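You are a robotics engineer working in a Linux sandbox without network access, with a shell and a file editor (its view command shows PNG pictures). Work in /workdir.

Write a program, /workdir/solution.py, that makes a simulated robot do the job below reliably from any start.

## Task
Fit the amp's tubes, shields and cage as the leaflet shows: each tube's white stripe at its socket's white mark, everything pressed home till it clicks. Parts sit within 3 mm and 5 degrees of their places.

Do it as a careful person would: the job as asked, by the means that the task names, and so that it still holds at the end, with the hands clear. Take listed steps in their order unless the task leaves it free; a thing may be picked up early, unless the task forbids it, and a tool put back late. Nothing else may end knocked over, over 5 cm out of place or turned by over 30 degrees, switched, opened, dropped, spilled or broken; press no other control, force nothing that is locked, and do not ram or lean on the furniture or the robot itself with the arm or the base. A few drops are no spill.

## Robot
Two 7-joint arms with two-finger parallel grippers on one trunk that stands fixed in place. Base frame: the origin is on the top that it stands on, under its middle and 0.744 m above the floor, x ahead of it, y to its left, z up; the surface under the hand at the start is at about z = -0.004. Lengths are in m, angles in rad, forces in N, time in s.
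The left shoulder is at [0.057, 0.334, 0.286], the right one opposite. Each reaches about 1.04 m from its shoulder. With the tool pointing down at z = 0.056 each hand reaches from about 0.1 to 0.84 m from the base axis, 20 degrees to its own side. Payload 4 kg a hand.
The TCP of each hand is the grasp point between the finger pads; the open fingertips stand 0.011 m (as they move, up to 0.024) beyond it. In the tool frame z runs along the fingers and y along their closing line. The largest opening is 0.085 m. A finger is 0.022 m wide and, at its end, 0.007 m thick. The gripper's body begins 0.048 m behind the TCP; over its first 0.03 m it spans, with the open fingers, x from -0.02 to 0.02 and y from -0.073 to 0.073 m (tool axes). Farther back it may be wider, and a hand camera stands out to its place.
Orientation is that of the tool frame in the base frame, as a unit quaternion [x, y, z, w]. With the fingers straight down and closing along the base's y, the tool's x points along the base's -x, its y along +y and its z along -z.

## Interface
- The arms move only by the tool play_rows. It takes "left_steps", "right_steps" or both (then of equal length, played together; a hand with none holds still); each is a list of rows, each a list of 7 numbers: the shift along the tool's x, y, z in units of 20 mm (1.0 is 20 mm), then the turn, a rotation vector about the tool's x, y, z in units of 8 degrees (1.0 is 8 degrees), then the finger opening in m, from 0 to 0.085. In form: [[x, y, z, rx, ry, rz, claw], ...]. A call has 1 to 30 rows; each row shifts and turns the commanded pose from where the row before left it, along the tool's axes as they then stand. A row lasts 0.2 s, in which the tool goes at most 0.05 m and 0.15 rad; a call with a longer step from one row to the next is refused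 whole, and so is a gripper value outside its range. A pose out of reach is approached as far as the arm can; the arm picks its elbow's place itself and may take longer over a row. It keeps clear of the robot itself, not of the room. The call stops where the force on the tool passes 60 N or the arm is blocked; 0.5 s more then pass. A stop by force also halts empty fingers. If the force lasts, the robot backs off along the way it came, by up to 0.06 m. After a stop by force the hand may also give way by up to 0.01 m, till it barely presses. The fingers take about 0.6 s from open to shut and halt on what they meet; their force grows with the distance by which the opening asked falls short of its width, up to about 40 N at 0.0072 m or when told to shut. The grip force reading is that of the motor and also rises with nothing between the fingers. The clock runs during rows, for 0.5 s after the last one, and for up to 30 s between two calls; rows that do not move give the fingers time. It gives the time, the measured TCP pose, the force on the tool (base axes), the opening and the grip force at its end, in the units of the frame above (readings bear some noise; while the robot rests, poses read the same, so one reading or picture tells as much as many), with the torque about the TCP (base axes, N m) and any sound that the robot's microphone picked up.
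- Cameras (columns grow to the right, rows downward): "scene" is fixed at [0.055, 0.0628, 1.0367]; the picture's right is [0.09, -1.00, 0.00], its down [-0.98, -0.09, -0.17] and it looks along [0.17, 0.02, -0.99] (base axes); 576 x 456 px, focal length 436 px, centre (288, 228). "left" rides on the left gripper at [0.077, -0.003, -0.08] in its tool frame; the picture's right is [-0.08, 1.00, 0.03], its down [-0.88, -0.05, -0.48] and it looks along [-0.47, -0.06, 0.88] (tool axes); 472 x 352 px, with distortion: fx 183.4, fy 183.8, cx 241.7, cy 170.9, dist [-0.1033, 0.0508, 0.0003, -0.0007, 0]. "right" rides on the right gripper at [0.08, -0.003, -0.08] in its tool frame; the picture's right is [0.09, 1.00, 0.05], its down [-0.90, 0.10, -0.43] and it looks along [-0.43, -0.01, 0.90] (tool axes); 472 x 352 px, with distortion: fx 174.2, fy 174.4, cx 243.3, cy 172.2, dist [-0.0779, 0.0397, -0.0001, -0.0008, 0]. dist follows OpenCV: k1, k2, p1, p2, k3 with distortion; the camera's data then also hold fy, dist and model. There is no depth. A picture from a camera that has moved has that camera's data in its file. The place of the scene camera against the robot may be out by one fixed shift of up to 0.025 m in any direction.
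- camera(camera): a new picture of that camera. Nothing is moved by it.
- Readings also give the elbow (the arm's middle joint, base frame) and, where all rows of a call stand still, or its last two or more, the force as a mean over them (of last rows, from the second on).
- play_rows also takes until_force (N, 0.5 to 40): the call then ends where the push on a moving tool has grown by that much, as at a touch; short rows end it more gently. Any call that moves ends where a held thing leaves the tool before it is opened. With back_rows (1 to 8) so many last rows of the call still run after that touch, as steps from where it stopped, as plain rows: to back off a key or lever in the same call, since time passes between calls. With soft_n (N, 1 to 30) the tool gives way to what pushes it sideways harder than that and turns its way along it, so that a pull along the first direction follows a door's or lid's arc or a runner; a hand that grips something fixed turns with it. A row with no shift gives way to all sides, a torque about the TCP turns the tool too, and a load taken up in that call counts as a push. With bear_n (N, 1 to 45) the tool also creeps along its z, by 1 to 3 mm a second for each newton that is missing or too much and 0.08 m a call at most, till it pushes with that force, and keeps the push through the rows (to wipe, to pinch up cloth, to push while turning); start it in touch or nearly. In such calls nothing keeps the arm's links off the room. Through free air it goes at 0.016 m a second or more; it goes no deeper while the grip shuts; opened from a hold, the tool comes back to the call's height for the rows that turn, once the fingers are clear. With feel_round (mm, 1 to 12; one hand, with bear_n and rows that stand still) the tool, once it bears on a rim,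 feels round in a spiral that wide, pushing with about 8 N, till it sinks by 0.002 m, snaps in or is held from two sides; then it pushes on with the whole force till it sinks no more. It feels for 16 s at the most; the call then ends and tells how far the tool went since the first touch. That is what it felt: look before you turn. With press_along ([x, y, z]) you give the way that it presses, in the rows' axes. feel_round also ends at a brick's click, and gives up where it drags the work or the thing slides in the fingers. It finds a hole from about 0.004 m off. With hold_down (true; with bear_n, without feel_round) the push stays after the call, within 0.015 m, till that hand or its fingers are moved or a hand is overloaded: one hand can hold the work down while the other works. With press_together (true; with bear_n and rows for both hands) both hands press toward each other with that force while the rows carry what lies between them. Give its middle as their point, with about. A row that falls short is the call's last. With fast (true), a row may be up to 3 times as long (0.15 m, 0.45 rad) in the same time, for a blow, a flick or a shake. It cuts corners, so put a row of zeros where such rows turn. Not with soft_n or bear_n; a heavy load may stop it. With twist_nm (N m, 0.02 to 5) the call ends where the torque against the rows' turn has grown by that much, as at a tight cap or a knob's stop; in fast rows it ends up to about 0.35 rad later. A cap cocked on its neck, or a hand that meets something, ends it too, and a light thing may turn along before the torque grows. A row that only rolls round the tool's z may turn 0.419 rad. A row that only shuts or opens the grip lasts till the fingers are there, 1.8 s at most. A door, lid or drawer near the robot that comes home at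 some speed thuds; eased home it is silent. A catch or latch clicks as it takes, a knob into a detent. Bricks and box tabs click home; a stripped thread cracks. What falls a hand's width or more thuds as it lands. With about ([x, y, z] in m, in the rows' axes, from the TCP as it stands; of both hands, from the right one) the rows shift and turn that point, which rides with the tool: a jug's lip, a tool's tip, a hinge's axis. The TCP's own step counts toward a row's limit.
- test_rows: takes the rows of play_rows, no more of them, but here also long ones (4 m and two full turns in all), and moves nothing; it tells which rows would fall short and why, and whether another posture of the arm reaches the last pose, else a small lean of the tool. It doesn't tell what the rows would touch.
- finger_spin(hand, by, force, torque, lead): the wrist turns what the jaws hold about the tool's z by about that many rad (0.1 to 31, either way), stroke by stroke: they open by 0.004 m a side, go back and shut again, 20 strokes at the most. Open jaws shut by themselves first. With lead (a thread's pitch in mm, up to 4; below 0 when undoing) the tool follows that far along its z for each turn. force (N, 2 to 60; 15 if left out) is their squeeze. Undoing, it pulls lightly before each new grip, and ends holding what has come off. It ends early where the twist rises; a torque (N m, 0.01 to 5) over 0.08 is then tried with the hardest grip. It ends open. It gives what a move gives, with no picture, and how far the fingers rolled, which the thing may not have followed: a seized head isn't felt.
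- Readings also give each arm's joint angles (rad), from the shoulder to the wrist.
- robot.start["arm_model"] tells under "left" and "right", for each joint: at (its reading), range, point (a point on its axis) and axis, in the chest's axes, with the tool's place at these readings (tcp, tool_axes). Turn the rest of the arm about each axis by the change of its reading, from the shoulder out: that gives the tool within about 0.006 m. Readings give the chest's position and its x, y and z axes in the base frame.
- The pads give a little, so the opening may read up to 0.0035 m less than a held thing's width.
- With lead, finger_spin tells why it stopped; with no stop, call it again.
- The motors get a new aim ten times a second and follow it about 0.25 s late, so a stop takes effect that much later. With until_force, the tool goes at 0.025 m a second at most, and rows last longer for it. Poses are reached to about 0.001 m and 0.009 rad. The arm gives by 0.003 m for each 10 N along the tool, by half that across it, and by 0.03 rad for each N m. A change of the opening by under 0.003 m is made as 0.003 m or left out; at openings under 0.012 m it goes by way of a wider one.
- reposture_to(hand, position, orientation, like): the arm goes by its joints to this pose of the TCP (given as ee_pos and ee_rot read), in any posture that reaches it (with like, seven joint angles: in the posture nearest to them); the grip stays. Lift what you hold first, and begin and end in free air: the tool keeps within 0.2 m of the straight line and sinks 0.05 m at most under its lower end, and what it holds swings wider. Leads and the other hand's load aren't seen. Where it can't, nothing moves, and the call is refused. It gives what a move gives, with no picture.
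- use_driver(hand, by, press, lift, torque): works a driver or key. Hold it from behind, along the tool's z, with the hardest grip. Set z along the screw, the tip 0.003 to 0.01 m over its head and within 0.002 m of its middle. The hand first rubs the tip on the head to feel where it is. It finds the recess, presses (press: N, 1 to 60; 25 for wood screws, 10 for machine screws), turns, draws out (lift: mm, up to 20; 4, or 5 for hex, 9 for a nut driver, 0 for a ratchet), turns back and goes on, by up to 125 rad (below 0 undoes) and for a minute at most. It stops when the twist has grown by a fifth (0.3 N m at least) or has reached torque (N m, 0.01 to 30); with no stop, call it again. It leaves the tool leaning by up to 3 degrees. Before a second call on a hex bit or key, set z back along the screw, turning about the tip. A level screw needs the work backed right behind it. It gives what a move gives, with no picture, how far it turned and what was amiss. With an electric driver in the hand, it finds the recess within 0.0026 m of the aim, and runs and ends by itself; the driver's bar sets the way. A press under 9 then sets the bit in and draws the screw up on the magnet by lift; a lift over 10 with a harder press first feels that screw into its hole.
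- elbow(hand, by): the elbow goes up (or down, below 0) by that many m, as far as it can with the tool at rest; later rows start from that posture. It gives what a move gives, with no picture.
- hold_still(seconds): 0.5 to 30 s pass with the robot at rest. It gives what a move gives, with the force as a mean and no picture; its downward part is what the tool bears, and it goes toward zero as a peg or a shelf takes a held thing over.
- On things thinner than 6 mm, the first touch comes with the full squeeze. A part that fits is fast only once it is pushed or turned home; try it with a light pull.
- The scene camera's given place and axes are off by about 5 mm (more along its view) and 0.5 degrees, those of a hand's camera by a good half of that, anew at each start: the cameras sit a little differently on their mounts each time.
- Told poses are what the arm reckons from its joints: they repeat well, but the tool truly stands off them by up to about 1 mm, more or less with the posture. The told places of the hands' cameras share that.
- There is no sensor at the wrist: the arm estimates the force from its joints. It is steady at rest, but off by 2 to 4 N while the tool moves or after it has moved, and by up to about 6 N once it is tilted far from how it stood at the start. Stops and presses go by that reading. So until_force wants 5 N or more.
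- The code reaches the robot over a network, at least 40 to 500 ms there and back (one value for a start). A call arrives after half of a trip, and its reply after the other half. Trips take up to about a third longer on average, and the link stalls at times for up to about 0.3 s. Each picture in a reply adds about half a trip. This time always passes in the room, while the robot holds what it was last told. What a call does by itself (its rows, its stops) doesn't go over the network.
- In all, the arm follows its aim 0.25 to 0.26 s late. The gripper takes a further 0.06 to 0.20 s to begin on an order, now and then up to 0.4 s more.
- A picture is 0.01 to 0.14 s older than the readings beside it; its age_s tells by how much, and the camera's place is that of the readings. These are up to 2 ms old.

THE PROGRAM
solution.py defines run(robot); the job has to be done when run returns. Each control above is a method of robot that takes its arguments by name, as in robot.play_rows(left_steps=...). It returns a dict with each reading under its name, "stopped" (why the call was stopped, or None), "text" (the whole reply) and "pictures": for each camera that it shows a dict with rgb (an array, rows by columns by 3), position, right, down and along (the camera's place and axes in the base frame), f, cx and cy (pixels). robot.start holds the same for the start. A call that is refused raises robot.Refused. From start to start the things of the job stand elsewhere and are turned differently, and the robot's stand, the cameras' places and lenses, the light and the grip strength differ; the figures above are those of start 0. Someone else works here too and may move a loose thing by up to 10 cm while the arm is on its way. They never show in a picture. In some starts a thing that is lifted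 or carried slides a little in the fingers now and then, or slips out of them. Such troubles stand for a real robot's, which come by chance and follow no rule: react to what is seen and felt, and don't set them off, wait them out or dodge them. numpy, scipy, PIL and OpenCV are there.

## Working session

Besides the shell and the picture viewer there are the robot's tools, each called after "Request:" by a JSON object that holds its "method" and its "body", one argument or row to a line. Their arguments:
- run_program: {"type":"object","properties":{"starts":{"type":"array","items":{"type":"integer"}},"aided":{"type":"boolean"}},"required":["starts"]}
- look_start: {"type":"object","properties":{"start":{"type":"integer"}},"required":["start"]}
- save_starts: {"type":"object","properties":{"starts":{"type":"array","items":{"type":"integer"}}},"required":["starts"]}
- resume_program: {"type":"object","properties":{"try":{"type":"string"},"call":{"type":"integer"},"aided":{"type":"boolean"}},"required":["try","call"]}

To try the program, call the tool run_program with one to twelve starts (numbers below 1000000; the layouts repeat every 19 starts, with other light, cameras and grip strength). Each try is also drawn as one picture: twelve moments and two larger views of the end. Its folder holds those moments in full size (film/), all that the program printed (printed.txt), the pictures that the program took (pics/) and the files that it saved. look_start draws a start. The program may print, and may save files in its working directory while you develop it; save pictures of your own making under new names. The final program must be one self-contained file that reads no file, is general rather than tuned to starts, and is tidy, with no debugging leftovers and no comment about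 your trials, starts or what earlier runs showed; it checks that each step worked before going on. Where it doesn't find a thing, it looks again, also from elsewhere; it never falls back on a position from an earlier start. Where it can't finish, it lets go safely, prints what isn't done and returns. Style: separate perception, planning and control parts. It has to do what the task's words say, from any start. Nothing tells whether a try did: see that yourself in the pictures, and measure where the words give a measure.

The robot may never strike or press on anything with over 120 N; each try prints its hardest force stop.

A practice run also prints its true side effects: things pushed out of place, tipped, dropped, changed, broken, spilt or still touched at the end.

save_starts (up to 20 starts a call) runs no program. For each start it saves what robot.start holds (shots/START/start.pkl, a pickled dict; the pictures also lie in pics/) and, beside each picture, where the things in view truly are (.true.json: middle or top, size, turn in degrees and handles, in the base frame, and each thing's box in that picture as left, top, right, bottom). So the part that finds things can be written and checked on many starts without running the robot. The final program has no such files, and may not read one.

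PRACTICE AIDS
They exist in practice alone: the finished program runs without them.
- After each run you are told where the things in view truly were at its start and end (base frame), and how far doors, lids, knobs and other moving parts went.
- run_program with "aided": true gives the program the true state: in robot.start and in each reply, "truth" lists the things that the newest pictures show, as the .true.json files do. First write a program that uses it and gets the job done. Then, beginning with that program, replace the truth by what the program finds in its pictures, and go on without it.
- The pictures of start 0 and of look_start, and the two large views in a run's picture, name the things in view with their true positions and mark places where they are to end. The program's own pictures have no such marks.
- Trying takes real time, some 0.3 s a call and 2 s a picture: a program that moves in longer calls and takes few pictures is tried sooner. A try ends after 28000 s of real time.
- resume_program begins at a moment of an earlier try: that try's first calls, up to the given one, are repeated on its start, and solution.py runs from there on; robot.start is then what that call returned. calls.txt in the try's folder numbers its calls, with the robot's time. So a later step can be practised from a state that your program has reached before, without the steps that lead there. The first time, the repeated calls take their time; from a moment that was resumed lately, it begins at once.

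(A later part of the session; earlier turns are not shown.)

```bash
cd /workdir && cat src/t_hands.py src/u_job.py
```

```text
# ======================================================================================
# Control: handling the parts
# ======================================================================================

EASY_GRASP = 2.5
SLIDE = 0.001
SPOTS = np.vstack([np.zeros(3), 0.0012 * heading(angles_to(360, 60)), np.zeros(3), 0.0023 * heading(angles_to(360, 36))])


class Handler:
    """Picks, passes and seats one part at a time.

    `held` is given in the tool frame of `hand`; `sight` is that hand's view of it when it was last measured.
    """

    def __init__(self, body, scout):
        self.body, self.scout = body, scout
        self.hand = self.held = self.sight = None
        self.holder_shift = np.zeros(3)

    def hold(self, hand, part):
        self.hand, self.held = hand, part
        self.body.loads = {name: part_balls(part) if name == hand else NO_BALLS for name in HANDS}

    def let_go(self, play):
        """Opens the holding hand a little and draws it back along its fingers."""
        body, hand = self.body, self.hand
        body.grip(hand, body.width(hand) + play)
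        self.hold(None, None)
        body.back_off(hand)

    def reach_in(self, hand, grasp):
        """Moves the open jaws from the approach round a thing and shuts them; backs out if that fails."""
        body = self.body
        stopped = (body.glide(hand, grasp.approach)
                   or body.glide(hand, grasp.tool @ pose(EZ * -0.05))
                   or body.glide(hand, grasp.tool, 0.004, until_force=9))
        short = -(inverse(grasp.tool) @ body.tool(hand))[2, 3]
        note("reach", hand=hand, stopped=stopped, short=short, force=body.force(hand))  # DEV
        if not stopped or short < 0.005:
            width = body.grip(hand, 0)
            note("shut", hand=hand, width=width, expected=grasp.width, force=body.force(hand))  # DEV
            if max(grasp.width - 0.0045, EMPTY) < width < grasp.width + 0.004:
                return
        body.grip(hand, grasp.opening)
        body.glide(hand, grasp.approach, 0.012)
        raise Setback(f"the {hand} hand did not get its grip")

    # ---- from the bench

    def grasp_for(self, part):
        return plan_grasp(grasps_of(part), self.body.stances(hands_for(part.middle)), self.scout.solids(part, 0))

    def go_to(self, grasp):
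        self.scout.park(other(grasp.hand))
        self.body.grip(grasp.hand, grasp.opening)
        self.scout.travel(grasp.hand, grasp.approach, grasp.posture)

    def pick(self, kind):
        """Lifts the handiest loose part of a kind, after making room round it if need be."""
        body, scout = self.body, self.scout
        choices = {part: self.grasp_for(part) for part in scout.bench.loose if part.kind is kind}
        if not choices:
            raise Setback(f"no {kind.name} is in sight")
        part = min(choices, key=lambda p: (choices[p].cost if choices[p] else 9) - 3 * p.score)
        for shoves in range(5):
            scout.examine(part)
            grasp = self.grasp_for(part)
            note("grasp", grasp=grasp, cost=grasp and grasp.cost, bench=scout.bench, part=part)  # DEV
            if grasp is not None and grasp.cost < EASY_GRASP + 0.4 * shoves:
                break
            shove = plan_shove(part, scout.bench, body.stances(hands_for(part.middle)), self.holder_shift)
            if shove is None:
                break
            self.shove(shove)
            grasp = None
        if grasp is None:
            raise Setback(f"there is no room to grasp the {kind.name}")
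        self.go_to(grasp)
        scout.confirm(part, grasp.hand)
        self.reach_in(grasp.hand, grasp)
        scout.bench.loose.remove(part)
        self.hold(grasp.hand, part.moved(inverse(body.aims[grasp.hand])))
        if stopped := body.glide(grasp.hand, pose(EZ * 0.07) @ grasp.tool, 0.012):
            raise Setback(f"lifting the {kind.name} was stopped: {stopped}")

    def shove(self, shove):
        """Slides the holder in the jaws, or a part under the fingertips."""
        body, bench, grasp, hand = self.body, self.scout.bench, shove.grasp, shove.grasp.hand
        self.go_to(grasp)
        if shove.part is None:
            self.reach_in(hand, grasp)
        else:
            self.scout.confirm(shove.part, hand)
            body.glide(hand, pose(EZ * 0.012) @ grasp.tool, 0.012)
            touched = body.glide(hand, pose(EZ * -0.012) @ grasp.tool, 0.002, until_force=6)
            note("touch", stopped=touched, height=body.tool(hand)[2, 3] - grasp.tool[2, 3], force=body.force(hand))  # DEV
            if not touched:
                body.back_off(hand)
                raise Setback(f"the fingertips missed the {shove.part.kind.name}")
            body.shift(hand, EZ * -0.003)
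        start, aim = body.tool(hand), body.aims[hand]
        stations = [aim] + [motion @ aim for motion in shove.motions]
        stopped = (  # DEV
        body.play(hand, [step for a, b in zip(stations, stations[1:]) for step in interpolate(a, b, 0.004, 0.05)],
                  until_force=22)
        )  # DEV
        motion = on_level(body.tool(hand) @ inverse(start), start[:3, 3])
        note("shove", what=shove.part and shove.part.kind.name, plan=shove.shift, stopped=stopped, force=body.force(hand), went=body.tool(hand)[:3, 3] - start[:3, 3], views=[body.picture(hand)])  # DEV
        if shove.part is None:
            body.grip(hand, grasp.opening)
            self.holder_shift += carry(motion, bench.holder[:3, 3]) - bench.holder[:3, 3] + rotvec(motion[:3, :3])
            bench.move_holder(motion)
        else:
            body.shift(hand, EZ * 0.018, 0.004)
            shove.part.frame = motion @ shove.part.frame
        body.back_off(hand)

    # ---- between the hands

    def hand_over(self):
        """Passes the held part to the other hand, which takes it by its top."""
        body, scout, giver, taker = self.body, self.scout, self.hand, other(self.hand)
        name = self.held.kind.name
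        scout.park(taker)
        body.grip(taker, OPEN)
        offer = body.choose(plan_handovers(self.held, body.stance(giver), body.stance(taker), scout.solids(),
                                           scout.bench.amp.bench))
        if offer is None:
            raise Setback("the hands find no place to meet")
        scout.travel(giver, *offer)
        part = self.held.moved(body.tool(giver))
        round_axis = axes_from(part.axis, body.tool(giver)[:3, 2]) * (0.24 if part.kind is CAGE else 0.17)
        views = []
        for sign in (1, -1):
            bearings = np.radians(grid((35, 50, 65), (60 * sign, 90 * sign, 30 * sign)))
            views += scout.look(taker, part.middle, [round_axis @ bearing(around, up) for up, around in bearings])
        self.refit_held(views + [body.picture(giver)])
        part = self.held.moved(body.tool(giver))
        grasp = plan_receipt(part, body.stance(giver), body.stance(taker), scout.solids())
        if grasp is None:
            raise Setback(f"the {taker} hand can't get at the top of the {name}")
        scout.travel(taker, grasp.approach, grasp.posture)
        self.refit_held(views + [body.picture(hand) for hand in HANDS])
        offered = self.held.moved(body.tool(giver))
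        body.grip(taker, grasp.opening)
        self.reach_in(taker, grasp.moved(offered.frame @ inverse(part.frame)))
        self.let_go(0.018)
        self.hold(taker, offered.moved(inverse(body.aims[taker])))
        scout.park(giver)

    def refit_held(self, views):
        found = fit_held(self.held, [view.seen_from(self.hand) for view in views])
        note("offer", hand=self.hand, part=self.held, found=found, views=views, score=found.score, shift=found.middle - self.held.middle)  # DEV
        if found.score < 0.12:
            raise Setback(f"the {found.kind.name} is not seen in the hand")
        self.hold(self.hand, found)

    def inspect(self):
        """Turns the held part before the other hand's camera to measure how it is held."""
        body, scout, hand, watcher = self.body, self.scout, self.hand, other(self.hand)
        kind = self.held.kind
        scout.park(watcher)
        body.grip(watcher, OPEN)
        showing = body.choose(plan_showings(self.held, body.stance(hand), body.stance(watcher), scout.solids(),
                                            scout.bench.amp.bench))
        if showing is None:
            raise Setback(f"there is no room to look at the {kind.name}")
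        tool, posture, way, viewpoint = showing
        scout.travel(hand, tool, posture)
        scout.travel(watcher, *viewpoint)
        self.sight, views = body.picture(hand).seen_from(hand), []
        for angle in angles_to(360, 40 if kind.is_tube else 60):
            if stopped := body.glide(hand, tool @ spin(way * angle), swing=0.25):
                raise Setback(f"turning the {kind.name} was stopped: {stopped}")
            views.append(body.picture(watcher).seen_from(hand))
        raw = [copy(v) for v in views]  # DEV
        found = fit_held(self.held, views)
        stripe = stripe_angle(found, views) if kind.is_tube else np.pi
        note("inspect", hand=hand, part=self.held, found=found, views=raw + [self.sight], score=found.score, foot=found.frame[:3, 3], axis=found.axis, stripe=stripe, ev=DEBUG.get("stripe"), at=tool[:3, 3])  # DEV
        if found.score < FOUND or stripe is None:
            raise Setback(f"the {kind.name} is not seen well in the hand")
        found = fit_part(found, [slide(EZ * 0.004)], views + [self.sight] * 2, (), (1.0, 0.5, 0.25))
        self.hold(hand, replace(found, frame=found.frame @ spin(stripe - np.pi)))
        self.check_hold()
        scout.park(watcher)

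    def slid(self, view):
        slid = slid_by(self.held, self.sight, view.seen_from(self.hand))  # DEV
        note("hold", part=self.held, hand=self.hand, views=[view], slid=slid, match=DEBUG["slid"].max())  # DEV
        return slid_by(self.held, self.sight, view.seen_from(self.hand))

    def check_hold(self):
        """Makes sure that the part is still held as it was measured. Gives the view that shows it."""
        view = self.body.picture(self.hand)
        slid = self.slid(view)
        if abs(slid) > SLIDE or self.body.width(self.hand) < self.held.radius:
            self.hold(self.hand, self.held.moved(pose(EZ * slid)))
            raise Setback(f"the {self.held.kind.name} has slid in the fingers")
        return view

    def is_barely_held(self):
        top = carry(self.held.frame, EZ * self.held.length)
        return is_top_hold(self.held) and fingertip(self.body.width(self.hand)) - top[2] < TOP_GRIP / 2

    # ---- onto the amp

    def hover(self, seat):
        """Brings the held part over its seat. Gives the tool pose that seats it."""
        body, scout, hand, kind = self.body, self.scout, self.hand, seat.kind
        turns = angles_to(360, {SHIELD: 30, CAGE: 180}.get(kind, 360))
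        rise = 0.03 + max((part.length for part in scout.bench.covered_by(seat)), default=0.06)
        placing = plan_placing(self.held, [seat.frame @ spin(angle) for angle in turns], rise,
                               body.mover(hand, scout.solids()))
        if placing is None:
            raise Setback(f"the {hand} arm can't reach the seat of the {kind.name}")
        tool, posture = placing
        scout.travel(hand, pose(EZ * rise) @ tool, posture)
        view = self.check_hold()
        offset = socket_offset(view, scout.bench.amp, len(scout.bench.seated))
        note("hover", hand=hand, part=self.held, views=[view], seat=seat, bench=scout.bench, offset=offset, expect=self.held.moved(body.tool(hand)).middle)  # DEV
        return pose(offset) @ tool

    def insert(self, seat):
        """Lowers the held part onto its seat, presses it home and lets go."""
        body, scout, hand, held = self.body, self.scout, self.hand, self.held
        tool = self.hover(seat)
        above = body.aims[hand]
        body.has_clicked = False
        try:
            tool = self.lower(tool)
            force = self.press(hand, tool[2, 3] - 0.0025, DEBUG.get("hardest", 44))
            if not body.has_clicked:
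                height = body.tool(hand)[2, 3] - tool[2, 3] - self.slid(body.picture(hand))
                if force < 10 or height > held.kind.lead_in + 0.002:
                    scout.is_amp_in_doubt = True
                    raise Setback(f"the {held.kind.name} has missed its seat")
        except Setback:
            body.glide(hand, above, 0.01)
            raise
        regrasp = Grasp(body.aims[hand], body.width(hand) + 0.009, body.width(hand))
        self.let_go(0.009)
        if not body.has_clicked:
            self.press_top(hand, seat)
        if not body.has_clicked:
            body.grip(hand, regrasp.opening)
            self.reach_in(hand, regrasp)
            self.hold(hand, held)
            body.glide(hand, above, 0.01)
            raise Setback(f"the {held.kind.name} did not click home")
        scout.bench.seated.append(seat)
        body.grip(hand, OPEN)

    def lower(self, tool):
        """Feels the way down to a tool pose, trying spots round it. Gives the pose at which the part went in."""
        body, hand, kind = self.body, self.hand, self.held.kind
        if not body.glide(hand, pose(EZ * 0.018) @ tool, 0.005, until_force=7):
            self.check_hold()
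        limit = kind.lead_in
        for spot in SPOTS:
            aim = pose(spot) @ tool
            body.glide(hand, pose(EZ * (body.aims[hand][2, 3] - tool[2, 3])) @ aim)
            body.glide(hand, pose(EZ * -0.002) @ aim, 0.003, until_force=7)
            height = body.tool(hand)[2, 3] - tool[2, 3]
            note("lower", spot=spot, height=height, force=body.force(hand), click=body.has_clicked, off=body.tool(hand)[:3, 3] - aim[:3, 3])  # DEV
            if body.has_clicked or height < limit:
                return aim
            limit = np.clip(height - 0.0025, limit, kind.lead_in + 0.002)
            body.glide(hand, pose(EZ * (height + 0.004)) @ aim)
        self.check_hold()
        self.scout.is_amp_in_doubt = True
        raise Setback(f"the {kind.name} does not go onto its seat")

    def press(self, hand, lowest, hardest):
        """Pushes down harder step by step, giving way sideways, until something clicks.

        Then eases off, and gives the hardest push.
        """
        body, pushes = self.body, []
        while len(pushes) < 16:
            force = body.force(hand)
            pushes.append(force[2])
            if body.has_clicked or force[2] > hardest or body.tool(hand)[2, 3] < lowest:
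                break
            body.shift(hand, 0.00012 * force * [1, 1, 0] - 0.002 * EZ)
        note("pressed", pushes=np.round(pushes), click=body.has_clicked, force=force, over=body.tool(hand)[2, 3] - lowest)  # DEV
        body.shift(hand, EZ * max(body.tool(hand)[2, 3] - body.aims[hand][2, 3], 0))
        return max(pushes)

    def press_top(self, hand, seat):
        """Presses a part that stands loose on its seat with the fingertips, which can't slip on it."""
        body = self.body
        opening = 2 * seat.kind.top_radius * seat.scale - 0.021
        top = seat.point(EZ * seat.kind.length) + EZ * fingertip(opening)
        tool = pose(top, axes_from(-EZ, body.tool(hand)[:3, 0]))
        body.grip(hand, opening)
        body.glide(hand, pose(EZ * 0.02) @ tool)
        if body.glide(hand, pose(EZ * -0.008) @ tool, 0.003, until_force=7):
            self.press(hand, top[2] - 0.006, 48)
        body.back_off(hand)

    def put_down(self):
        """Sets the held part down where there is room."""
        body, scout, hand = self.body, self.scout, self.hand
        scout.park(other(hand))
        place = body.choose(plan_put_downs(self.held, scout.bench, body.stance(hand), body.stance(other(hand))))
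        if place is None:
            raise Setback(f"there is no room to put the {self.held.kind.name} down")
        tool, posture = place
        scout.travel(hand, pose(EZ * 0.07) @ tool, posture)
        body.glide(hand, pose(EZ * -0.008) @ tool, 0.003, until_force=6)
        scout.bench.loose.append(self.held.moved(tool))
        self.let_go(0.014)
        body.grip(hand, OPEN)

    def recover(self):
        """After a setback: finds out if the part is still held, and opens the hands that are empty."""
        body = self.body
        if self.hand is not None and body.grip(self.hand, 0) < EMPTY:
            print(f"The {self.held.kind.name} has slipped out of the {self.hand} hand.")
            self.hold(None, None)
        if self.hand is None:
            self.scout.is_surveyed = False
        for hand in HANDS:
            if hand != self.hand:
                with suppress(Setback):
                    self.scout.park(hand)
                    body.grip(hand, OPEN)
# ======================================================================================
# The job
# ======================================================================================

class Job:
    """Takes the leaflet's steps in order, and repeats what does not work."""

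    def __init__(self, robot):
        self.body = Body(robot)
        self.scout = Scout(self.body)
        self.handler = Handler(self.body, self.scout)
        self.steps = list(STEPS)

    def persist(self, action, tries):
        """Repeats an action until it goes through. Tells if it did."""
        for attempt in range(tries):
            self.body.attempt = attempt
            checkpoint(self)  # DEV
            try:
                action()
                return True
            except Setback as setback:
                print(f"Setback: {setback}.")
                note("setback", text=str(setback))  # DEV
                self.handler.recover()
        return False

    def seat(self, step):
        kind, place = step
        amp = self.scout.bench.amp
        return Part(kind, amp.scale, pose(amp.point(place), amp.frame[:3, :3]))

    def fit_next(self):
        """Carries the next step on from wherever it stands."""
        scout, handler = self.scout, self.handler
        wanted = [kind for kind, _ in self.steps]
        if handler.held is None:
            if not scout.is_surveyed:
                scout.survey(wanted)
            handler.pick(wanted[0])
        if not is_top_hold(handler.held):
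            handler.hand_over()
        if scout.is_amp_in_doubt:
            scout.park(handler.hand)
            scout.look_at_seat(other(handler.hand), self.seat(self.steps[0]))
        handler.inspect()
        if handler.is_barely_held():
            handler.put_down()
            return self.fit_next()
        return handler.insert(self.seat(self.steps[0]))

    def verify(self):
        """Looks whether the part that clicked last sits as it should."""
        scout, bench = self.scout, self.scout.bench
        seat = bench.seated[-1]
        hand = min(HANDS, key=lambda h: np.linalg.norm(self.body.tool(h)[:3, 3] - seat.middle))
        views = scout.look_at_seat(hand, seat)
        found = fit_part(seat, [slide(0.003 * way) for way in (EX, EY)], views, bench.screens(seat))
        stripe = stripe_angle(found, views[:2], bench.screens(seat)) if seat.kind.is_tube else np.pi
        note("verify", part=seat, found=found, views=views, bench=bench, score=found.score, shift=found.middle - seat.middle, stripe=stripe and np.degrees(stripe) - 180, followed=DEBUG["amp"])  # DEV
        if found.score < FOUND / 2 or np.linalg.norm(found.middle - seat.middle) > 0.003:
            raise Setback(f"the {seat.kind.name} is not seen on its seat")
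        if stripe is None or abs(stripe - np.pi) > np.radians(5):
            raise Setback(f"the stripe of the {seat.kind.name} is not seen at its mark")

    def clear_hands(self):
        for hand in HANDS:
            self.scout.park(hand)

    def work(self):
        is_ready, doubtful = self.persist(self.scout.find_amp, 4), []
        while is_ready and self.steps and self.persist(self.fit_next, 12):
            kind, _ = self.steps.pop(0)
            if not self.persist(self.verify, 3):
                doubtful.append(kind.name)
        if self.handler.held is not None:
            self.persist(self.handler.put_down, 4)
        self.persist(self.clear_hands, 3)
        if doubtful:
            print("Clicked, but not seen to sit right:", ", ".join(doubtful))
        if self.steps:
            print("Not fitted:", ", ".join(kind.name for kind, _ in self.steps))
        else:
            print("All parts have clicked home.")


def run(robot):
    Job(robot).work()
```

```bash
cd /workdir && cat src/s_scout.py dev/harness.py dev/lg.sh dev/util.py dev/rep.py
```

```text
# ======================================================================================
# Control: looking about
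# ======================================================================================

# Where along the row of sockets to look, from which azimuth and elevation, and the camera's rolls.
CALIBRATION_VIEWS = [(0.03, 115, 48, range(0, 360, 30)), (0.06, 180, 62, range(0, 360, 30)),
                     (-0.06, 180, 62, range(0, 360, 30)), (0.02, 180, 80, (0, 15, -15)),
                     (0, 180, 85, (90, 75, 105)), (-0.02, 180, 80, (180, 165, 195))]


def overhead(distance):
    """Camera offsets: straight above if the arm gets there, else leaning."""
    return [distance * EZ, (distance + 0.04) * EZ] + [
        distance * bearing(azimuth, np.radians(elevation)) / np.sin(np.radians(elevation))
        for elevation in (70, 50) for azimuth in angles_to(360, 90)]


def aslant(distance, azimuth, elevation):
    """Camera offsets near a bearing, which is given in degrees."""
    return [(distance + more) * bearing(np.radians(azimuth + aside), np.radians(elevation + higher))
            for more, higher in ((0, 0), (0.03, 12)) for aside in (0, 25, -25)]


def azimuth_of(way):
    return np.degrees(np.arctan2(way[1], way[0]))


def hands_for(point):
    """Both hands, the nearer first."""
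    return HANDS if point[1] > 0 else HANDS[::-1]


class Scout:
    """Takes the hands about the bench, and keeps what their cameras have found."""

    def __init__(self, body):
        self.body, self.bench = body, None
        self.is_surveyed = self.is_amp_in_doubt = False

    def solids(self, without=None, headroom=0.04):
        return unknown_room() if self.bench is None else room(self.bench, headroom) + self.bench.solids(without)

    def travel(self, hand, tool, posture):
        self.body.travel(hand, tool, posture, self.solids())

    def look(self, hand, target, offsets, headroom=0.04, rolls=range(0, 360, 30)):
        """A list with the picture of a target from one of the offsets, empty if the hand gets to none."""
        body, solids = self.body, self.solids(headroom=headroom)
        for tool, posture in body.mover(hand, solids).viewpoints(np.asarray(target, float), offsets, rolls)[:3]:
            try:
                body.travel(hand, tool, posture, solids)
            except NoWay:
                continue
            return [body.picture(hand)]
        return []

    def park(self, hand):
        place = np.array([0.38, 0.4 if hand == "left" else -0.4, 0.36])
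        if np.linalg.norm(self.body.tool(hand)[:3, 3] - place) < 0.01:
            return
        mover = self.body.mover(hand, self.solids())
        tools = [pose(place, DOWN) @ spin(angle) for angle in angles_to(360, 90)]
        for (posture, _), tool in sorted(((reachable(mover, [tool]), tool) for tool in tools), key=lambda o: o[0][1]):
            if posture is not None:
                with suppress(NoWay):
                    return self.travel(hand, tool, posture)
        raise NoWay(f"the {hand} arm can't get out of the way")

    def find_amp(self):
        """Finds the amp and the leaflet, and calibrates the hand cameras on the sockets."""
        self.bench, views, amp = None, [], None
        for hand in HANDS:
            self.park(hand)
        for hand, y in (("left", 0.0), ("left", 0.15), ("right", -0.15), ("right", 0.0)):
            self.park(other(hand))
            views += self.look(hand, (0.4, y, 0.05) + self.body.variation(0.03), aslant(0.42, 180, 75))
            if (amp := spot_amp(views[-1:])) is not None:
                break
        else:
            raise Setback("the amp is not in sight")
        for hand, side in zip(HANDS, (1, -1)):
            self.park(other(hand))
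            for y, azimuth in ((0.05, 180), (0.22, 170)):
                target = amp.point([0.2, side * y, 0.1]) + self.body.variation(0.03)
                views += self.look(hand, target, aslant(0.42, side * azimuth, 55))
        if (leaflet := find_leaflet(views, amp)) is None:
            raise Setback("the leaflet is not in sight")
        self.bench, close = Bench(amp, leaflet), []
        for hand, side in (("right", -1), ("left", 1)):
            self.park(other(hand))
            for y, azimuth, elevation, rolls in CALIBRATION_VIEWS:
                offsets = [distance * bearing(np.radians(side * azimuth), np.radians(elevation))
                           for distance in (0.17, 0.195, 0.22)]
                close += self.look(hand, amp.point([0, side * y, SOCKET_TOP]), offsets, 0.105, rolls)
        if (amp := calibrate(close, amp, self.body.mounts)) is None:
            raise Setback("the sockets are not seen well enough")
        self.bench = Bench(amp, find_leaflet(views, amp) or leaflet)
        note("amp", amp=amp, leaflet=self.bench.leaflet, views=views + close, mounts=self.body.mounts, support=DEBUG["leaflet"])  # DEV

    def survey(self, wanted):
        """Looks over the whole bench for the wanted parts, and again from other places if one is missing."""
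        bench, views = self.bench, []
        for shift in (0.0, 0.065):
            places = grid(np.arange(0.13, 0.6, 0.13) - shift, np.arange(-0.35, 0.43, 0.14) - shift, [bench.amp.bench])
            places += EY * bench.amp.frame[1, 3] / 2 + self.body.variation(0.03)
            places = [place for place in places if bench.leaflet.distance(place + 0.05 * EZ) > 0]
            for hand in HANDS:
                self.park(other(hand))
                for place in sorted((p for p in places if hands_for(p)[0] == hand), key=lambda p: abs(p[1])):
                    views += self.look(hand, place, overhead(0.26), 0.115)
            bench.locate_holder(views)
            if bench.holder is not None and wanted[0].is_tube:
                views += self.look_at_holder()
            bench.survey(views, wanted)
            note("survey", bench=bench, views=views, wanted=wanted, found=[(p.kind.name, round(p.score, 2), p.middle) for p in bench.loose])  # DEV
            if sum(part.score > FOUND for part in bench.loose) == len(wanted):
                break
        self.is_surveyed = True

    def look_at_holder(self):
        holder, views = self.bench.holder, []
        hand = hands_for(holder[:3, 3])[0]
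        self.park(other(hand))
        for azimuth, x in ((90, 0.05), (90, -0.05), (-90, 0)):
            offsets = aslant(0.25, azimuth_of(holder[:3, 0]) + azimuth, 48)
            views += self.look(hand, carry(holder, [x, 0, 0.05]), offsets, 0.115)
        return views

    def examine(self, part):
        """Fits a loose part anew from close by, and finds which end is its top."""
        bench, views = self.bench, []
        distance = 0.21 if part.kind is CAGE else 0.17
        azimuths = azimuth_of(part.axis) + np.array((0, 180, 90) if part.kind is SHIELD else (45, 165, 285))
        for hand in hands_for(part.middle):
            self.park(other(hand))
            for offsets in [overhead(distance)] + [aslant(distance, azimuth, 52) for azimuth in azimuths]:
                views += self.look(hand, part.middle + self.body.variation(0.015), offsets)
            if len(views) > 2:
                break
        found = refine(part, views, bench.screens(part))
        note("examine", part=part, found=found, views=views, screens=bench.screens(part), score=found.score, shift=found.middle - part.middle, ends=None if part.kind.is_tube else DEBUG.get("ends"))  # DEV
        if found.score < FOUND:
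            bench.mistaken.append(part)
            raise Setback(f"the {part.kind.name} is not where it was expected")
        part.frame, part.score = found.frame, found.score
        bench.refit_near(part, views)

    def confirm(self, part, hand):
        """A last look before a hand closes in, since someone may have moved the part."""
        view = self.body.picture(hand)
        seen = best_fit([part], [view], self.bench.screens(part), 0.004)
        note("confirm", part=part, found=seen, views=[view], score=seen.score, shift=seen.middle - part.middle)  # DEV
        if seen.score < 0.3 * part.score or np.linalg.norm(seen.middle - part.middle) > 0.004:
            raise Setback(f"the {part.kind.name} has moved")

    def look_at_seat(self, hand, seat):
        """Views of a seat from the amp's front and from above. They also show if the amp has shifted."""
        bench, views = self.bench, []
        target = seat.point(EZ * 0.03) + self.body.variation(0.02)
        for aside in (-30, 30):
            offsets = aslant(0.24 if seat.kind is CAGE else 0.18, azimuth_of(-bench.amp.frame[:3, 0]) + aside, 48)
            views += self.look(hand, target, offsets)
        views += self.look(hand, bench.amp.point([0, 0, SOCKET_TOP]), overhead(0.25))
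        if not bench.follow_amp(views):
            raise Setback("the amp is not where it was")
        self.is_amp_in_doubt = False
        return views
import os; os.environ["OMP_NUM_THREADS"]=os.environ["OPENBLAS_NUM_THREADS"]="1"
import sys, pickle, time, copy, importlib.util, shutil, glob
shutil.copy('/workdir/dev/sol.py','sol_copy.py')
spec=importlib.util.spec_from_file_location('sol','sol_copy.py'); sol=importlib.util.module_from_spec(spec); sys.modules['sol']=sol; spec.loader.exec_module(sol)
import numpy as np, cv2
cv2.setNumThreads(1)
np.set_printoptions(precision=4,suppress=True,linewidth=250)
sol.View.__getstate__=lambda s:{k:v for k,v in s.__dict__.items() if k not in('tone','robot_range')}
sol.Kind.__reduce__=lambda k:{'preamp tube':'PREAMP','power tube':'POWER','rectifier':'RECTIFIER','shield':'SHIELD','cage':'CAGE'}[k.name]
RESUME=None
class Spy:
    def __init__(s,r): s.r=r; s.n=0; s.start=r.start; s.Refused=r.Refused; s.t=0; s.truth=None
    def __getattr__(s,name):
        f=getattr(s.r,name)
        def call(**k):
            out=f(**k); s.n+=1; s.t=out.get('t',s.t)
            if out.get('truth'): s.truth=out['truth']
            if out.get('heard') or (out.get('stopped') and 'until_force' not in k): sol.note('event',call=name,heard=out.get('heard'),stopped=out.get('stopped'),L=out.get('left_ee_pos'),R=out.get('right_ee_pos'))
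            return out
        return call
def run(robot):
    spy=Spy(robot); log=open('log.txt','w'); count=[0]; t0=time.time(); os.makedirs('n',exist_ok=True)
    def short(v):
        if isinstance(v,float): return f'{v:.4g}'
        if isinstance(v,(list,tuple)): return '('+' '.join(map(short,v))+')'
        return str(v)
    def note(tag,**k):
        count[0]+=1
        big=('views','bench','part','found','screens','amp','leaflet','grasp','wanted','seat_part','mounts')
        s=' '.join(f'{a}={short(b)}' for a,b in k.items() if not isinstance(b,(sol.Part,sol.Bench)) and (a not in big or a=='found'))
        if spy.truth and 'views' in k and 'part' in k:
            key=k['part'].kind.name.split()[0]; k['truth']=spy.truth
            s+=' TRUTH '+str([(t['centre'],t['yaw'],t['tilt']) for t in spy.truth if key in t['name'] or (tag=='verify' and 'chassis' in t['name'])])
        log.write(f"{count[0]} c{spy.n} t{spy.t:.0f} cpu{time.process_time():.0f} r{time.time()-t0:.0f} {tag} {k['part'].kind.name if 'part' in k else ''} {s}\n"); log.flush()
        if 'views' in k or 'bench' in k: pickle.dump(k,open(f'n/{count[0]:03d}_{tag}.pkl','wb'))
    def checkpoint(job):
        job.body.robot=None; job.body.readings.pop('pictures',None); pickle.dump(job,open(f'n/ck_{spy.n}.pkl','wb')); job.body.robot=spy; note('checkpoint')
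    sol.note,sol.checkpoint=note,checkpoint
    if RESUME:
        job=pickle.load(open(RESUME,'rb')); job.body.robot=spy; spy.n=int(RESUME.split('_')[-1][:-4]); sol.Scout.find_amp=lambda s:None
    else: job=sol.Job(spy)
    job.work()
#!/bin/bash
# lg.sh run [grep pattern] [width]
grep -E "${2:-.}" /workdir/runs/$1/log.txt | sed -E 's/stopped=stopped in row ([0-9]*)[^=]*got/stop\1/; s/ cpu[0-9]+ r[0-9]+//; s/stopped=None //; s/sounds=\(\) ?//; s/ +/ /g' | cut -c1-${3:-200}
import os; os.environ["OMP_NUM_THREADS"]=os.environ["OPENBLAS_NUM_THREADS"]="1"
import sys, json, glob, pickle, os
for f in sorted(glob.glob('/workdir/src/*.py')):
    exec(compile(open(f).read(),f,'exec'),globals())
np.set_printoptions(precision=4,suppress=True,linewidth=170)
def load(p):
    d=json.load(open(p[:-4]+'.json')); d['rgb']=cv2.imread(p)[:,:,::-1]
    return View(d,p.split('_')[-1][:-4])
def tri(obs):
    A=np.zeros((3,3));b=np.zeros(3)
    for v,px in obs:
        r=v.rays([px])[0]; M=np.eye(3)-np.outer(r,r); A+=M; b+=M@v.eye
    return np.linalg.solve(A,b)
def save(n,im): cv2.imwrite(f'/workdir/v/{n}.png',np.clip(im,0,255).astype(np.uint8)[...,::-1] if im.ndim==3 else np.clip(im,0,255).astype(np.uint8))
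def tile(ims,cols):
    ims=[np.dstack([i]*3) if i.ndim==2 else i for i in ims]
    h=max(i.shape[0] for i in ims); w=max(i.shape[1] for i in ims)
    ims=[np.pad(i,((0,h-i.shape[0]),(0,w-i.shape[1]),(0,0))) for i in ims]
    while len(ims)%cols: ims.append(np.zeros_like(ims[0]))
    return np.vstack([np.hstack(ims[i:i+cols]) for i in range(0,len(ims),cols)])
DATA=sorted(glob.glob('/workdir/runs/009_*/views.pkl')+glob.glob('/workdir/runs/01[01]_*/views.pkl'),key=lambda p:int(p.split('start')[1].split('/')[0]))
def mkview(d):
    v=View.__new__(View); v.__dict__.update({k:x for k,x in d.items() if k in('camera','tools','blockers','rgb','told','mount','focal','centre','dist')}); v.drift=0; return v
def num(p): return int(p.split('start')[1].split('/')[0])
def data(p):
    if isinstance(p,int): p=[q for q in DATA if num(q)==p][0]
    T,out=pickle.load(open(p,'rb'))
    return T,[(t,mkview(d)) for t,d in out]
def label(im,t): im=np.ascontiguousarray(np.clip(im,0,255).astype(np.uint8)); cv2.putText(im,str(t),(2,12),0,.42,(255,255,0),1); return im
def cdata(n):
    T,vs=data(n); f,s,m=pickle.load(open('/workdir/dev/cal.pkl','rb'))[n]
    for t,v in vs: v.mount=m[v.camera]
    return T,vs,Amp(f,s)
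NUMS=[num(p) for p in DATA]
KN={'preamp tube':PREAMP,'power tube':POWER,'rectifier tube':RECTIFIER,'tube shield':SHIELD,'tube cage':CAGE}
def draw(v,pts,centre,r,size=300,col=(0,255,0)):
    px=v.project(np.asarray(centre,float)); k=size/2/r
    M=np.array([[k,0,size/2-px[0]*k],[0,k,size/2-px[1]*k]])
    im=cv2.warpAffine(np.clip(v.tone*110,0,255).astype(np.uint8),M,(size,size),flags=cv2.INTER_CUBIC)
    for q in v.project(np.reshape(pts,(-1,3))):
        x,y=np.rint(M@[*q,1]).astype(int)
        if 0<=x<size and 0<=y<size: im[y,x]=col
    return im
def drawpart(v,p,size=300,zoom=.75):
    return draw(v,carry(p.frame,part_outline(p,carry(inverse(p.frame),v.eye))),p.middle,v.focal[0]*p.length*zoom*(1.3 if p.kind is CAGE else 1)/np.linalg.norm(v.eye-p.middle),size)
WANT=[PREAMP,PREAMP,POWER,RECTIFIER,SHIELD,SHIELD,CAGE]
def true_leaflet(T):
    t=T['leaflet'][0]; k=t['size'][0]/.412; L=pose([*t['centre'][:2],t['foot_top_z'][0]])@spin(np.radians(t['yaw']+90))
    return block(L@pose([-.095*k,0,0],turn(EY*.524)),(-.002,-.208*k,0),(.16,.208*k,.305*k))
def drawplan(plan,parts,solids=(),k=1):
    im=cv2.resize(np.clip(plan.tone*110,0,255).astype(np.uint8)[::-1,::-1],None,fx=k,fy=k,interpolation=cv2.INTER_CUBIC)
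    px=lambda p:tuple(np.rint((((plan.sheet[-1,-1]-p)/plan.STEP)[[1,0]]+.5)*k-.5).astype(int).tolist())
    for p in parts:
        cv2.line(im,px(p.frame[:3,3]),px(p.frame[:3,3]+p.axis*p.length),(0,255,0)); cv2.circle(im,px(p.frame[:3,3]),2,(0,255,0))
        cv2.putText(im,f'{p.kind.name[:3]}{p.score*100:.0f}',px(p.middle),0,.35,(255,255,0))
    for s in solids:
        c=carry(s.frame,heading(np.arange(0,6.3,.3))*s.half[0]) if s.is_round else carry(s.frame,np.array([(1,1,0),(1,-1,0),(-1,-1,0),(-1,1,0)])*s.half)
        cv2.polylines(im,[np.array([px(q) for q in c])],True,(0,255,255))
    return im
import types
_m=types.ModuleType('sol'); _m.__dict__.update(globals()); sys.modules['sol']=_m
def N(run,i):
    return pickle.load(open(glob.glob(f'/workdir/runs/{run}/n/{i:03d}_*.pkl')[0],'rb'))
def notes(pat,tag):
    for p in sorted(glob.glob(f'/workdir/runs/{pat}/n/*_{tag}.pkl')):
        yield p.split('/')[3]+'/'+p.split('/')[-1][:3],pickle.load(open(p,'rb'))
class _R:
    def __init__(s,n): s.start=pickle.load(open(f'/workdir/shots/{n}/start.pkl','rb'))
def mkjob(n):
    j=Job(_R(n)); j.bench=pickle.load(open(f'/workdir/dev/bench_{n}.pkl','rb')); return j
def schem(b,extra=(),k=560,lines=()):
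    im=np.full((int(.72*k),int(.95*k),3),40,np.uint8)
    px=lambda p:(int((.5-p[1])*k),int((.7-p[0])*k))
    def poly(s,col):
        c=carry(s.frame,grid((-1,1),(-1,1),(-1,1))*s.half) if not(s.is_round and s.frame[2,2]>.9) else carry(s.frame,heading(np.arange(0,6.3,.3))*s.half[0])
        cv2.polylines(im,[cv2.convexHull(np.array([px(q) for q in c]))],True,col)
    for s in b.amp.solids()+[b.leaflet]+trunk_solids()[:3]+b.holder_solids()[:1]+b.clutter: poly(s,(150,150,150))
    for p,col in [(p,{PREAMP:(255,160,0),POWER:(0,200,255),RECTIFIER:(255,50,50)}.get(p.kind,(255,255,255))) for p in b.loose]+[(p,(0,255,0)) for p in extra]:
        poly(p.solid(),col); cv2.circle(im,px(p.frame[:3,3]),3,col,-1)
    for a,c in lines: cv2.arrowedLine(im,px(a),px(c),(255,0,255))
    return im
def rep(f,*pairs):
    p='/workdir/src/'+f+'.py'; s=open(p).read()
    for a,b in zip(pairs[::2],pairs[1::2]):
        assert s.count(a)==1,(f,s.count(a),a); s=s.replace(a,b)
    open(p,'w').write(s)
def between(f,a,b,new):
    p='/workdir/src/'+f+'.py'; s=open(p).read(); i=s.index(a); j=s.index(b,i+1) if b else len(s)
    open(p,'w').write(s[:i]+new+s[j:])
```

```bash
cd /workdir && dev/lg.sh 021_start44 . 330 | sed 's/TRUTH.*//' | sed -n 84,110p; sed -n 555,572p runs/021_start44/calls.txt | cut -c1-400
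```

```text
84 c505 t1216 refused hand=right a=[ 0.028 0.78 -1.147 2.293 -1.712 0.051 -2.22 ] b=[ 0.0206 0.5908 -1.5853 2.3725 -1.8574 -0.7269 -2.79 ]
85 c527 t1253 inspect rectifier hand=right score=0.6561 foot=[0.0009 0.0006 0.0988] axis=[-0.0236 -0.0134 -0.9996] stripe=4.549 ev=(1.396239 -0.014907241) at=[0.1961 0.0017 0.1763] 
86 c528 t1253 hold rectifier hand=right slid=0 match=0.44854686 
87 c533 t1267 hold rectifier hand=right slid=0.004 match=0.37940985 
88 c533 t1267 setback text=the rectifier has slid in the fingers
89 c535 t1270 checkpoint 
90 c559 t1300 inspect rectifier hand=right score=0.6373 foot=[-0.0048 -0.0004 0.1004] axis=[ 0.0407 0.0044 -0.9992] stripe=3.202 ev=(1.2859966 0.009898782) at=[0.1771 0.0124 0.181 ] 
91 c560 t1300 hold rectifier hand=right slid=0.0004 match=0.3274935 
92 c561 t1306 refused hand=right a=[ 2.073 0.143 0.641 2.332 -2.606 -0.419 -1.869] b=[ 2.0233 -0.0438 0.8455 2.0609 -1.1867 0.5127 -1.3276]
93 c562 t1309 refused hand=right a=[ 1.876 0.052 0.555 2.199 -2.096 0.035 -1.396] b=[ 2.0233 -0.0438 0.8455 2.0609 -1.1867 0.5127 -1.3276]
94 c563 t1311 event call=reposture_to heard=None stopped=stopped (right hand): the force on the tool passed its limit at 76 N (the readings are from after the stop); the commanded pose is now the measured one L=(0.3804 0.4003 0.3589) R=(0.2402 0.1991 0.4166)
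95 c563 t1311 setback text=the right arm was stopped: stopped (right hand): the force on the tool passed its limit at 76 N (the readings are from after the stop); the commanded pose is now the measured one
96 c564 t1312 event call=play_rows heard=None stopped=stopped in row 2 (right hand): the force on the tool passed its limit at 79 N (the readings are from after the stop); the commanded pose is now the measured one L=(0.3802 0.4002 0.3591) R=(0.2527 0.1834 0.4693)
97 c565 t1313 checkpoint 
98 c566 t1314 refused hand=right a=[ 1.656 -0.082 0.483 2.04 -2.171 0.087 -1.323] b=[ 1.1565 -0.0482 0.0039 2.2901 -0.0646 0.465 -2.79 ]
99 c567 t1318 event call=reposture_to heard=None stopped=stopped (right hand): the force on the tool passed its limit at 77 N (the readings are from after the stop); the commanded pose is now the measured one L=(0.3795 0.4008 0.3594) R=(0.2765 0.1749 0.5666)
100 c567 t1318 setback text=the right arm was stopped: stopped (right hand): the force on the tool passed its limit at 77 N (the readings are from after the stop); the commanded pose is now the measured one
101 c569 t1321 checkpoint 
102 c570 t1323 refused hand=right a=[ 1.967 -0.297 0.691 1.826 -1.691 0. -1.775] b=[ 1.7344 -0.133 0.3467 2.0186 -0.5841 0.3267 -2.2825]
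103 c593 t1358 inspect rectifier hand=right score=0.5047 foot=[ 0.0107 -0.0005 0.0994] axis=[-0.1417 0.0092 -0.9899] stripe=3.132 ev=(1.006353 -0.018646955) at=[0.1774 0.0126 0.2302] 
104 c594 t1358 hold rectifier hand=right slid=0.0012 match=0.44788787 
105 c594 t1358 setback text=the rectifier has slid in the fingers
106 c597 t1365 checkpoint 
107 c619 t1396 inspect rectifier hand=right score=0.6106 foot=[0.0087 0.0002 0.1013] axis=[-0.1212 -0.0076 -0.9926] stripe=3.105 ev=(1.2782177 -0.02257061) at=[ 0.1952 -0.0006 0.1816] 
108 c620 t1396 hold rectifier hand=right slid=0 match=0.43743378 
109 c625 t1414 hold rectifier hand=right slid=0.0044 match=0.48491848 
110 c625 t1414 setback text=the rectifier has slid in the fingers
555 1296.8 s camera
556 1298.5 s play_rows
557 1298.8 s camera
558 1300.5 s play_rows
559 1300.8 s camera
560 1301.5 s camera
561 1305.6 s reposture_to
562 1309.3 s reposture_to
563 1310.8 s reposture_to
564 1312.0 s play_rows
565 1313.2 s play_rows
566 1314.5 s play_rows
567 1317.9 s reposture_to
568 1320.2 s play_rows
569 1321.4 s play_rows
570 1322.6 s play_rows
571 1325.7 s reposture_to
572 1328.4 s reposture_to
```

```bash
cd /workdir && grep -h -c refused runs/02[01]_*/log.txt | tr '\n' ' '; grep -h refused runs/02[01]_*/log.txt | cut -c1-220 | head -50; ls runs | tr '\n' ' '
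```

```text
10 8 13 19 5 5 29 10 16 21 18 20 15 10 7 14 11 7 14 c145 t368 cpu27 r242 refused  hand=left a=[ 0.269  1.052 -0.093  2.253 -1.468  1.354  1.719] b=[ 0.4832  0.3098 -0.815   2.3984 -1.9043 -0.2378  2.79  ]
15 c146 t372 cpu27 r244 refused  hand=left a=[ 0.374  0.682 -0.457  2.325 -1.686  0.557  2.255] b=[ 0.4832  0.3098 -0.815   2.3984 -1.9043 -0.2378  2.79  ]
26 c226 t474 cpu30 r337 refused  hand=left a=[ 0.637  0.286 -0.386  2.33  -3.079 -0.113 -1.384] b=[ 0.6096  0.3043 -0.1927  2.1298 -1.5569  0.3929 -1.0549]
27 c227 t477 cpu30 r339 refused  hand=left a=[ 0.635  0.293 -0.276  2.232 -2.311  0.145 -1.227] b=[ 0.6096  0.3043 -0.1927  2.1298 -1.5569  0.3929 -1.0549]
106 c558 t1118 cpu42 r739 refused  hand=left a=[ 0.005  0.859 -0.452  2.33  -1.456  1.052  1.538] b=[ 0.2166  0.472  -1.2277  2.3916 -1.7499 -0.4842  2.79  ]
107 c559 t1122 cpu42 r742 refused  hand=left a=[ 0.148  0.639 -0.778  2.363 -1.604  0.332  2.159] b=[ 0.2166  0.472  -1.2277  2.3916 -1.7499 -0.4842  2.79  ]
110 c577 t1155 cpu42 r767 refused  hand=left a=[ 1.021  0.197 -0.157  2.41  -3.081 -0.103 -1.115] b=[ 1.1356  0.2071  0.3009  2.0763 -1.6078  0.5631 -1.0505]
178 c806 t1606 cpu50 r1060 refused  hand=left a=[ 0.033  0.979 -0.702  2.185 -1.525  0.843  0.757] b=[ 0.0446  0.9329 -1.3297  2.2323 -1.71   -0.1954  1.7735]
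199 c862 t1680 cpu51 r1115 refused  hand=left a=[ 0.265  0.836 -1.511  1.227 -2.285 -1.761  0.023] b=[ 0.4537  0.9198 -1.8786  2.2043 -1.8711 -1.597  -2.79  ]
237 c967 t1832 cpu53 r1229 refused  hand=left a=[ 0.267  0.902 -1.632  1.225 -2.196 -1.827 -0.04 ] b=[ 0.2932  0.8594 -2.0488  2.3692 -1.9947 -1.5564 -2.79  ]
14 c147 t349 cpu25 r227 refused  hand=left a=[ 0.26   0.944 -0.408  2.21  -1.663  1.136  1.58 ] b=[ 0.4839  0.31   -0.8141  2.4022 -1.8888 -0.2363  2.79  ]
15 c148 t352 cpu25 r229 refused  hand=left a=[ 0.408  0.613 -0.557  2.302 -1.747  0.485  2.152] b=[ 0.4839  0.31   -0.8141  2.4022 -1.8888 -0.2363  2.79  ]
18 c172 t379 cpu26 r254 refused  hand=left a=[ 1.051  0.211 -0.127  2.417 -3.079 -0.079 -1.604] b=[ 0.8493  0.179  -0.0628  2.291  -1.5282  0.3559 -1.2477]
19 c173 t382 cpu26 r257 refused  hand=left a=[ 0.927  0.195 -0.127  2.353 -2.37   0.129 -1.363] b=[ 0.8493  0.179  -0.0628  2.291  -1.5282  0.3559 -1.2477]
43 c267 t573 cpu30 r380 refused  hand=right a=[ 0.091  1.037 -0.349  2.215 -1.37   1.084 -1.559] b=[ 0.2407  0.4815 -1.2026  2.3973 -1.7074 -0.4825 -2.79  ]
44 c268 t577 cpu30 r382 refused  hand=right a=[ 0.192  0.738 -0.737  2.307 -1.541  0.332 -2.176] b=[ 0.2407  0.4815 -1.2026  2.3973 -1.7074 -0.4825 -2.79  ]
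72 c399 t777 cpu35 r531 refused  hand=left a=[-0.686 -0.417 -0.698  2.264 -0.286  1.215  2.009] b=[-0.1717  0.3666 -1.8443  2.0893  0.7157  0.848   2.9543]
73 c400 t780 cpu35 r533 refused  hand=left a=[-0.365 -0.026 -1.21   2.176  0.213  1.033  2.48 ] b=[-0.1717  0.3666 -1.8443  2.0893  0.7157  0.848   2.9543]
14 c147 t387 cpu28 r243 refused  hand=right a=[-0.255  0.649 -0.695  2.424 -1.211  0.611  1.23 ] b=[ 0.2141  0.4709 -1.2299  2.3916 -1.7534 -0.4841  2.79  ]
15 c147 t387 cpu28 r244 refused  hand=right a=[-0.255  0.649 -0.695  2.424 -1.211  0.611  1.23 ] b=[-0.0204  0.56   -0.9624  2.4078 -1.4822  0.0635  2.01  ]
16 c149 t392 cpu28 r247 refused  hand=right a=[ 0.     0.546 -0.932  2.405 -1.457  0.086  1.986] b=[ 0.2141  0.4709 -1.2299  2.3916 -1.7534 -0.4841  2.79  ]
42 c269 t628 cpu32 r410 refused  hand=right a=[-0.148  1.054 -1.147  1.447 -0.248  1.689 -0.67 ] b=[-0.5199  1.0586 -0.1638  2.4307 -1.1123  1.4239 -1.2842]
43 c269 t628 cpu32 r410 refused  hand=right a=[-0.148  1.054 -1.147  1.447 -0.248  1.689 -0.67 ] b=[-0.334   1.0563 -0.6554  1.9389 -0.6802  1.5565 -0.9771]
44 c270 t630 cpu32 r411 refused  hand=right a=[-0.227  1.037 -0.862  1.696 -0.485  1.635 -0.794] b=[-0.334   1.0563 -0.6554  1.9389 -0.6802  1.5565 -0.9771]
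45 c273 t635 cpu32 r415 refused  hand=right a=[-0.531  1.065 -0.178  2.431 -1.112  1.414 -1.29 ] b=[-0.3975  1.4285 -0.1881  2.4169 -1.2115  1.3823 -1.1712]
50 c290 t660 cpu33 r434 refused  hand=right a=[-0.188  1.009 -0.412  2.274 -1.124  1.332 -1.63 ] b=[ 0.2141  0.4709 -1.2299  2.3916 -1.7534 -0.4841 -2.79  ]
51 c291 t664 cpu33 r437 refused  hand=right a=[ 0.037  0.724 -0.787  2.334 -1.454  0.45  -2.194] b=[ 0.2141  0.4709 -1.2299  2.3916 -1.7534 -0.4841 -2.79  ]
58 c341 t726 cpu34 r494 refused  hand=right a=[ 2.044  0.312  0.733  2.361 -2.855 -0.204 -1.569] b=[ 1.8377  0.3768  0.8689  2.0298 -1.6086  0.4884 -1.0429]
59 c342 t730 cpu34 r496 refused  hand=right a=[ 1.922  0.34   0.773  2.192 -2.292  0.131 -1.243] b=[ 1.8377  0.3768  0.8689  2.0298 -1.6086  0.4884 -1.0429]
88 c456 t970 cpu40 r638 refused  hand=right a=[ 0.248  0.826 -0.41   2.229 -1.642  1.063 -1.677] b=[ 0.1068  0.4354 -1.3404  2.3833 -1.8958 -0.4946 -2.79  ]
89 c457 t973 cpu40 r640 refused  hand=right a=[ 0.187  0.623 -0.859  2.304 -1.749  0.297 -2.251] b=[ 0.1068  0.4354 -1.3404  2.3833 -1.8958 -0.4946 -2.79  ]
14 c151 t330 cpu24 r218 refused  hand=right a=[ 0.044  0.911 -0.391  2.309 -1.44   1.136 -1.573] b=[ 0.2332  0.4789 -1.2087  2.396  -1.7181 -0.482  -2.79  ]
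15 c152 t333 cpu24 r221 refused  hand=right a=[ 0.14   0.693 -0.799  2.353 -1.581  0.326 -2.178] b=[ 0.2332  0.4789 -1.2087  2.396  -1.7181 -0.482  -2.79  ]
32 c214 t448 cpu27 r296 refused  hand=left a=[-1.264  0.463 -1.808  2.143 -0.084  1.187 -1.984] b=[-0.919   1.6899 -0.6865  2.411  -0.9675  0.6718 -1.6256]
33 c215 t450 cpu27 r298 refused  hand=left a=[-1.072  1.033 -1.196  2.276 -0.569  0.967 -1.745] b=[-0.919   1.6899 -0.6865  2.411  -0.9675  0.6718 -1.6256]
34 c215 t450 cpu27 r298 refused  hand=left a=[-1.072  1.033 -1.196  2.276 -0.569  0.967 -1.745] b=[-0.9955  1.3614 -0.9412  2.3435 -0.7682  0.8194 -1.6853]
39 c236 t486 cpu28 r327 refused  hand=left a=[-0.026  0.775 -1.066  2.281 -1.548 -0.072  2.197] b=[ 0.365   0.5603 -1.5299  2.1909 -1.9792 -1.09    2.9543]
42 c264 t519 cpu29 r359 refused  hand=left a=[ 2.162  0.321  0.871  2.358 -3.058 -0.223 -1.456] b=[ 1.8734  0.3897  0.9762  2.15   -1.7681  0.3815 -0.9301]
43 c265 t522 cpu29 r361 refused  hand=left a=[ 2.011  0.354  0.916  2.253 -2.423  0.08  -1.183] b=[ 1.8734  0.3897  0.9762  2.15   -1.7681  0.3815 -0.9301]
130 c720 t1296 cpu57 r853 refused  hand=left a=[-0.182  0.99  -0.738  2.293 -1.353  0.808  1.442] b=[-0.0755  0.8701 -1.2511  2.2977 -1.6145 -0.0882  2.116 ]
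133 c740 t1328 cpu57 r878 refused  hand=left a=[ 0.403 -0.232 -0.918  2.126 -2.93  -0.737 -1.203] b=[ 0.5165 -0.0227 -0.4659  2.0232 -1.4784  0.1486 -1.1619]
134 c741 t1331 cpu57 r880 refused  hand=left a=[ 0.429 -0.129 -0.719  2.075 -2.215 -0.29  -1.175] b=[ 0.5165 -0.0227 -0.4659  2.0232 -1.4784  0.1486 -1.1619]
135 c743 t1335 cpu57 r883 refused  hand=left a=[ 0.396 -0.019 -0.581  2.018 -1.463  0.157 -1.176] b=[ 0.6594  0.1952  0.001   1.9203 -0.0024  1.029  -1.1517]
153 c808 t1464 cpu62 r963 refused  hand=left a=[ 0.949  0.262 -0.021  2.309 -1.927  0.492  0.14 ] b=[ 0.8471  0.3348 -0.7613  2.3196 -1.9595 -0.6009  2.79  ]
154 c808 t1464 cpu62 r963 refused  hand=left a=[ 0.949  0.262 -0.021  2.309 -1.927  0.492  0.14 ] b=[ 0.898   0.2984 -0.3911  2.3143 -1.9433 -0.0545  1.465 ]
155 c810 t1470 cpu62 r968 refused  hand=left a=[ 0.869  0.305 -0.431  2.316 -1.765 -0.07   1.283] b=[ 0.8471  0.3348 -0.7613  2.3196 -1.9595 -0.6009  2.79  ]
158 c828 t1498 cpu62 r996 refused  hand=left a=[ 1.595  0.236  0.154  2.347 -2.292 -0.342 -2.108] b=[ 1.4715  0.2426  0.4299  2.0098 -1.2308  0.4673 -2.1299]
159 c829 t1500 cpu62 r998 refused  hand=left a=[ 1.506  0.241  0.264  2.18  -1.885  0.061 -1.995] b=[ 1.4715  0.2426  0.4299  2.0098 -1.2308  0.4673 -2.1299]
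182 c913 t1684 cpu66 r1100 refused  hand=left a=[ 0.949  0.227 -0.021  2.339 -1.953  0.483  0.848] b=[ 1.2711 -0.1564 -0.053   2.0407  0.0482  0.8233  2.535 ]
183 c913 t1684 cpu66 r1100 refused  hand=left a=[ 0.949  0.227 -0.021  2.339 -1.953  0.483  0.848] b=[ 1.11    0.0353 -0.037   2.1898 -0.9524  0.6531  1.6915]
002_start1 003_start0 005_start0 006_start0 007_start0 008_start0 009_start0 009_start11 010_start1 010_start10 010_start12 010_start13 010_start2 010_start3 010_start4 010_start5 010_start6 010_start7 010_start8 010_start9 011_start14 011_start15 011_start16 011_start17 011_start18 011_start20 011_start22 011_start28 012_start0 013_start0 014_start0 015_start0 016_start0 016_start7 017_start0 017_start7 017_start8 018_start0 019_start0 020_start0 020_start12 020_start4 020_start5 020_start7 020_start9 021_start39 021_start40 021_start41 021_start44 021_start46 021_start47 021_start48 021_start49 021_start51 021_start52 021_start53 021_start54 
```

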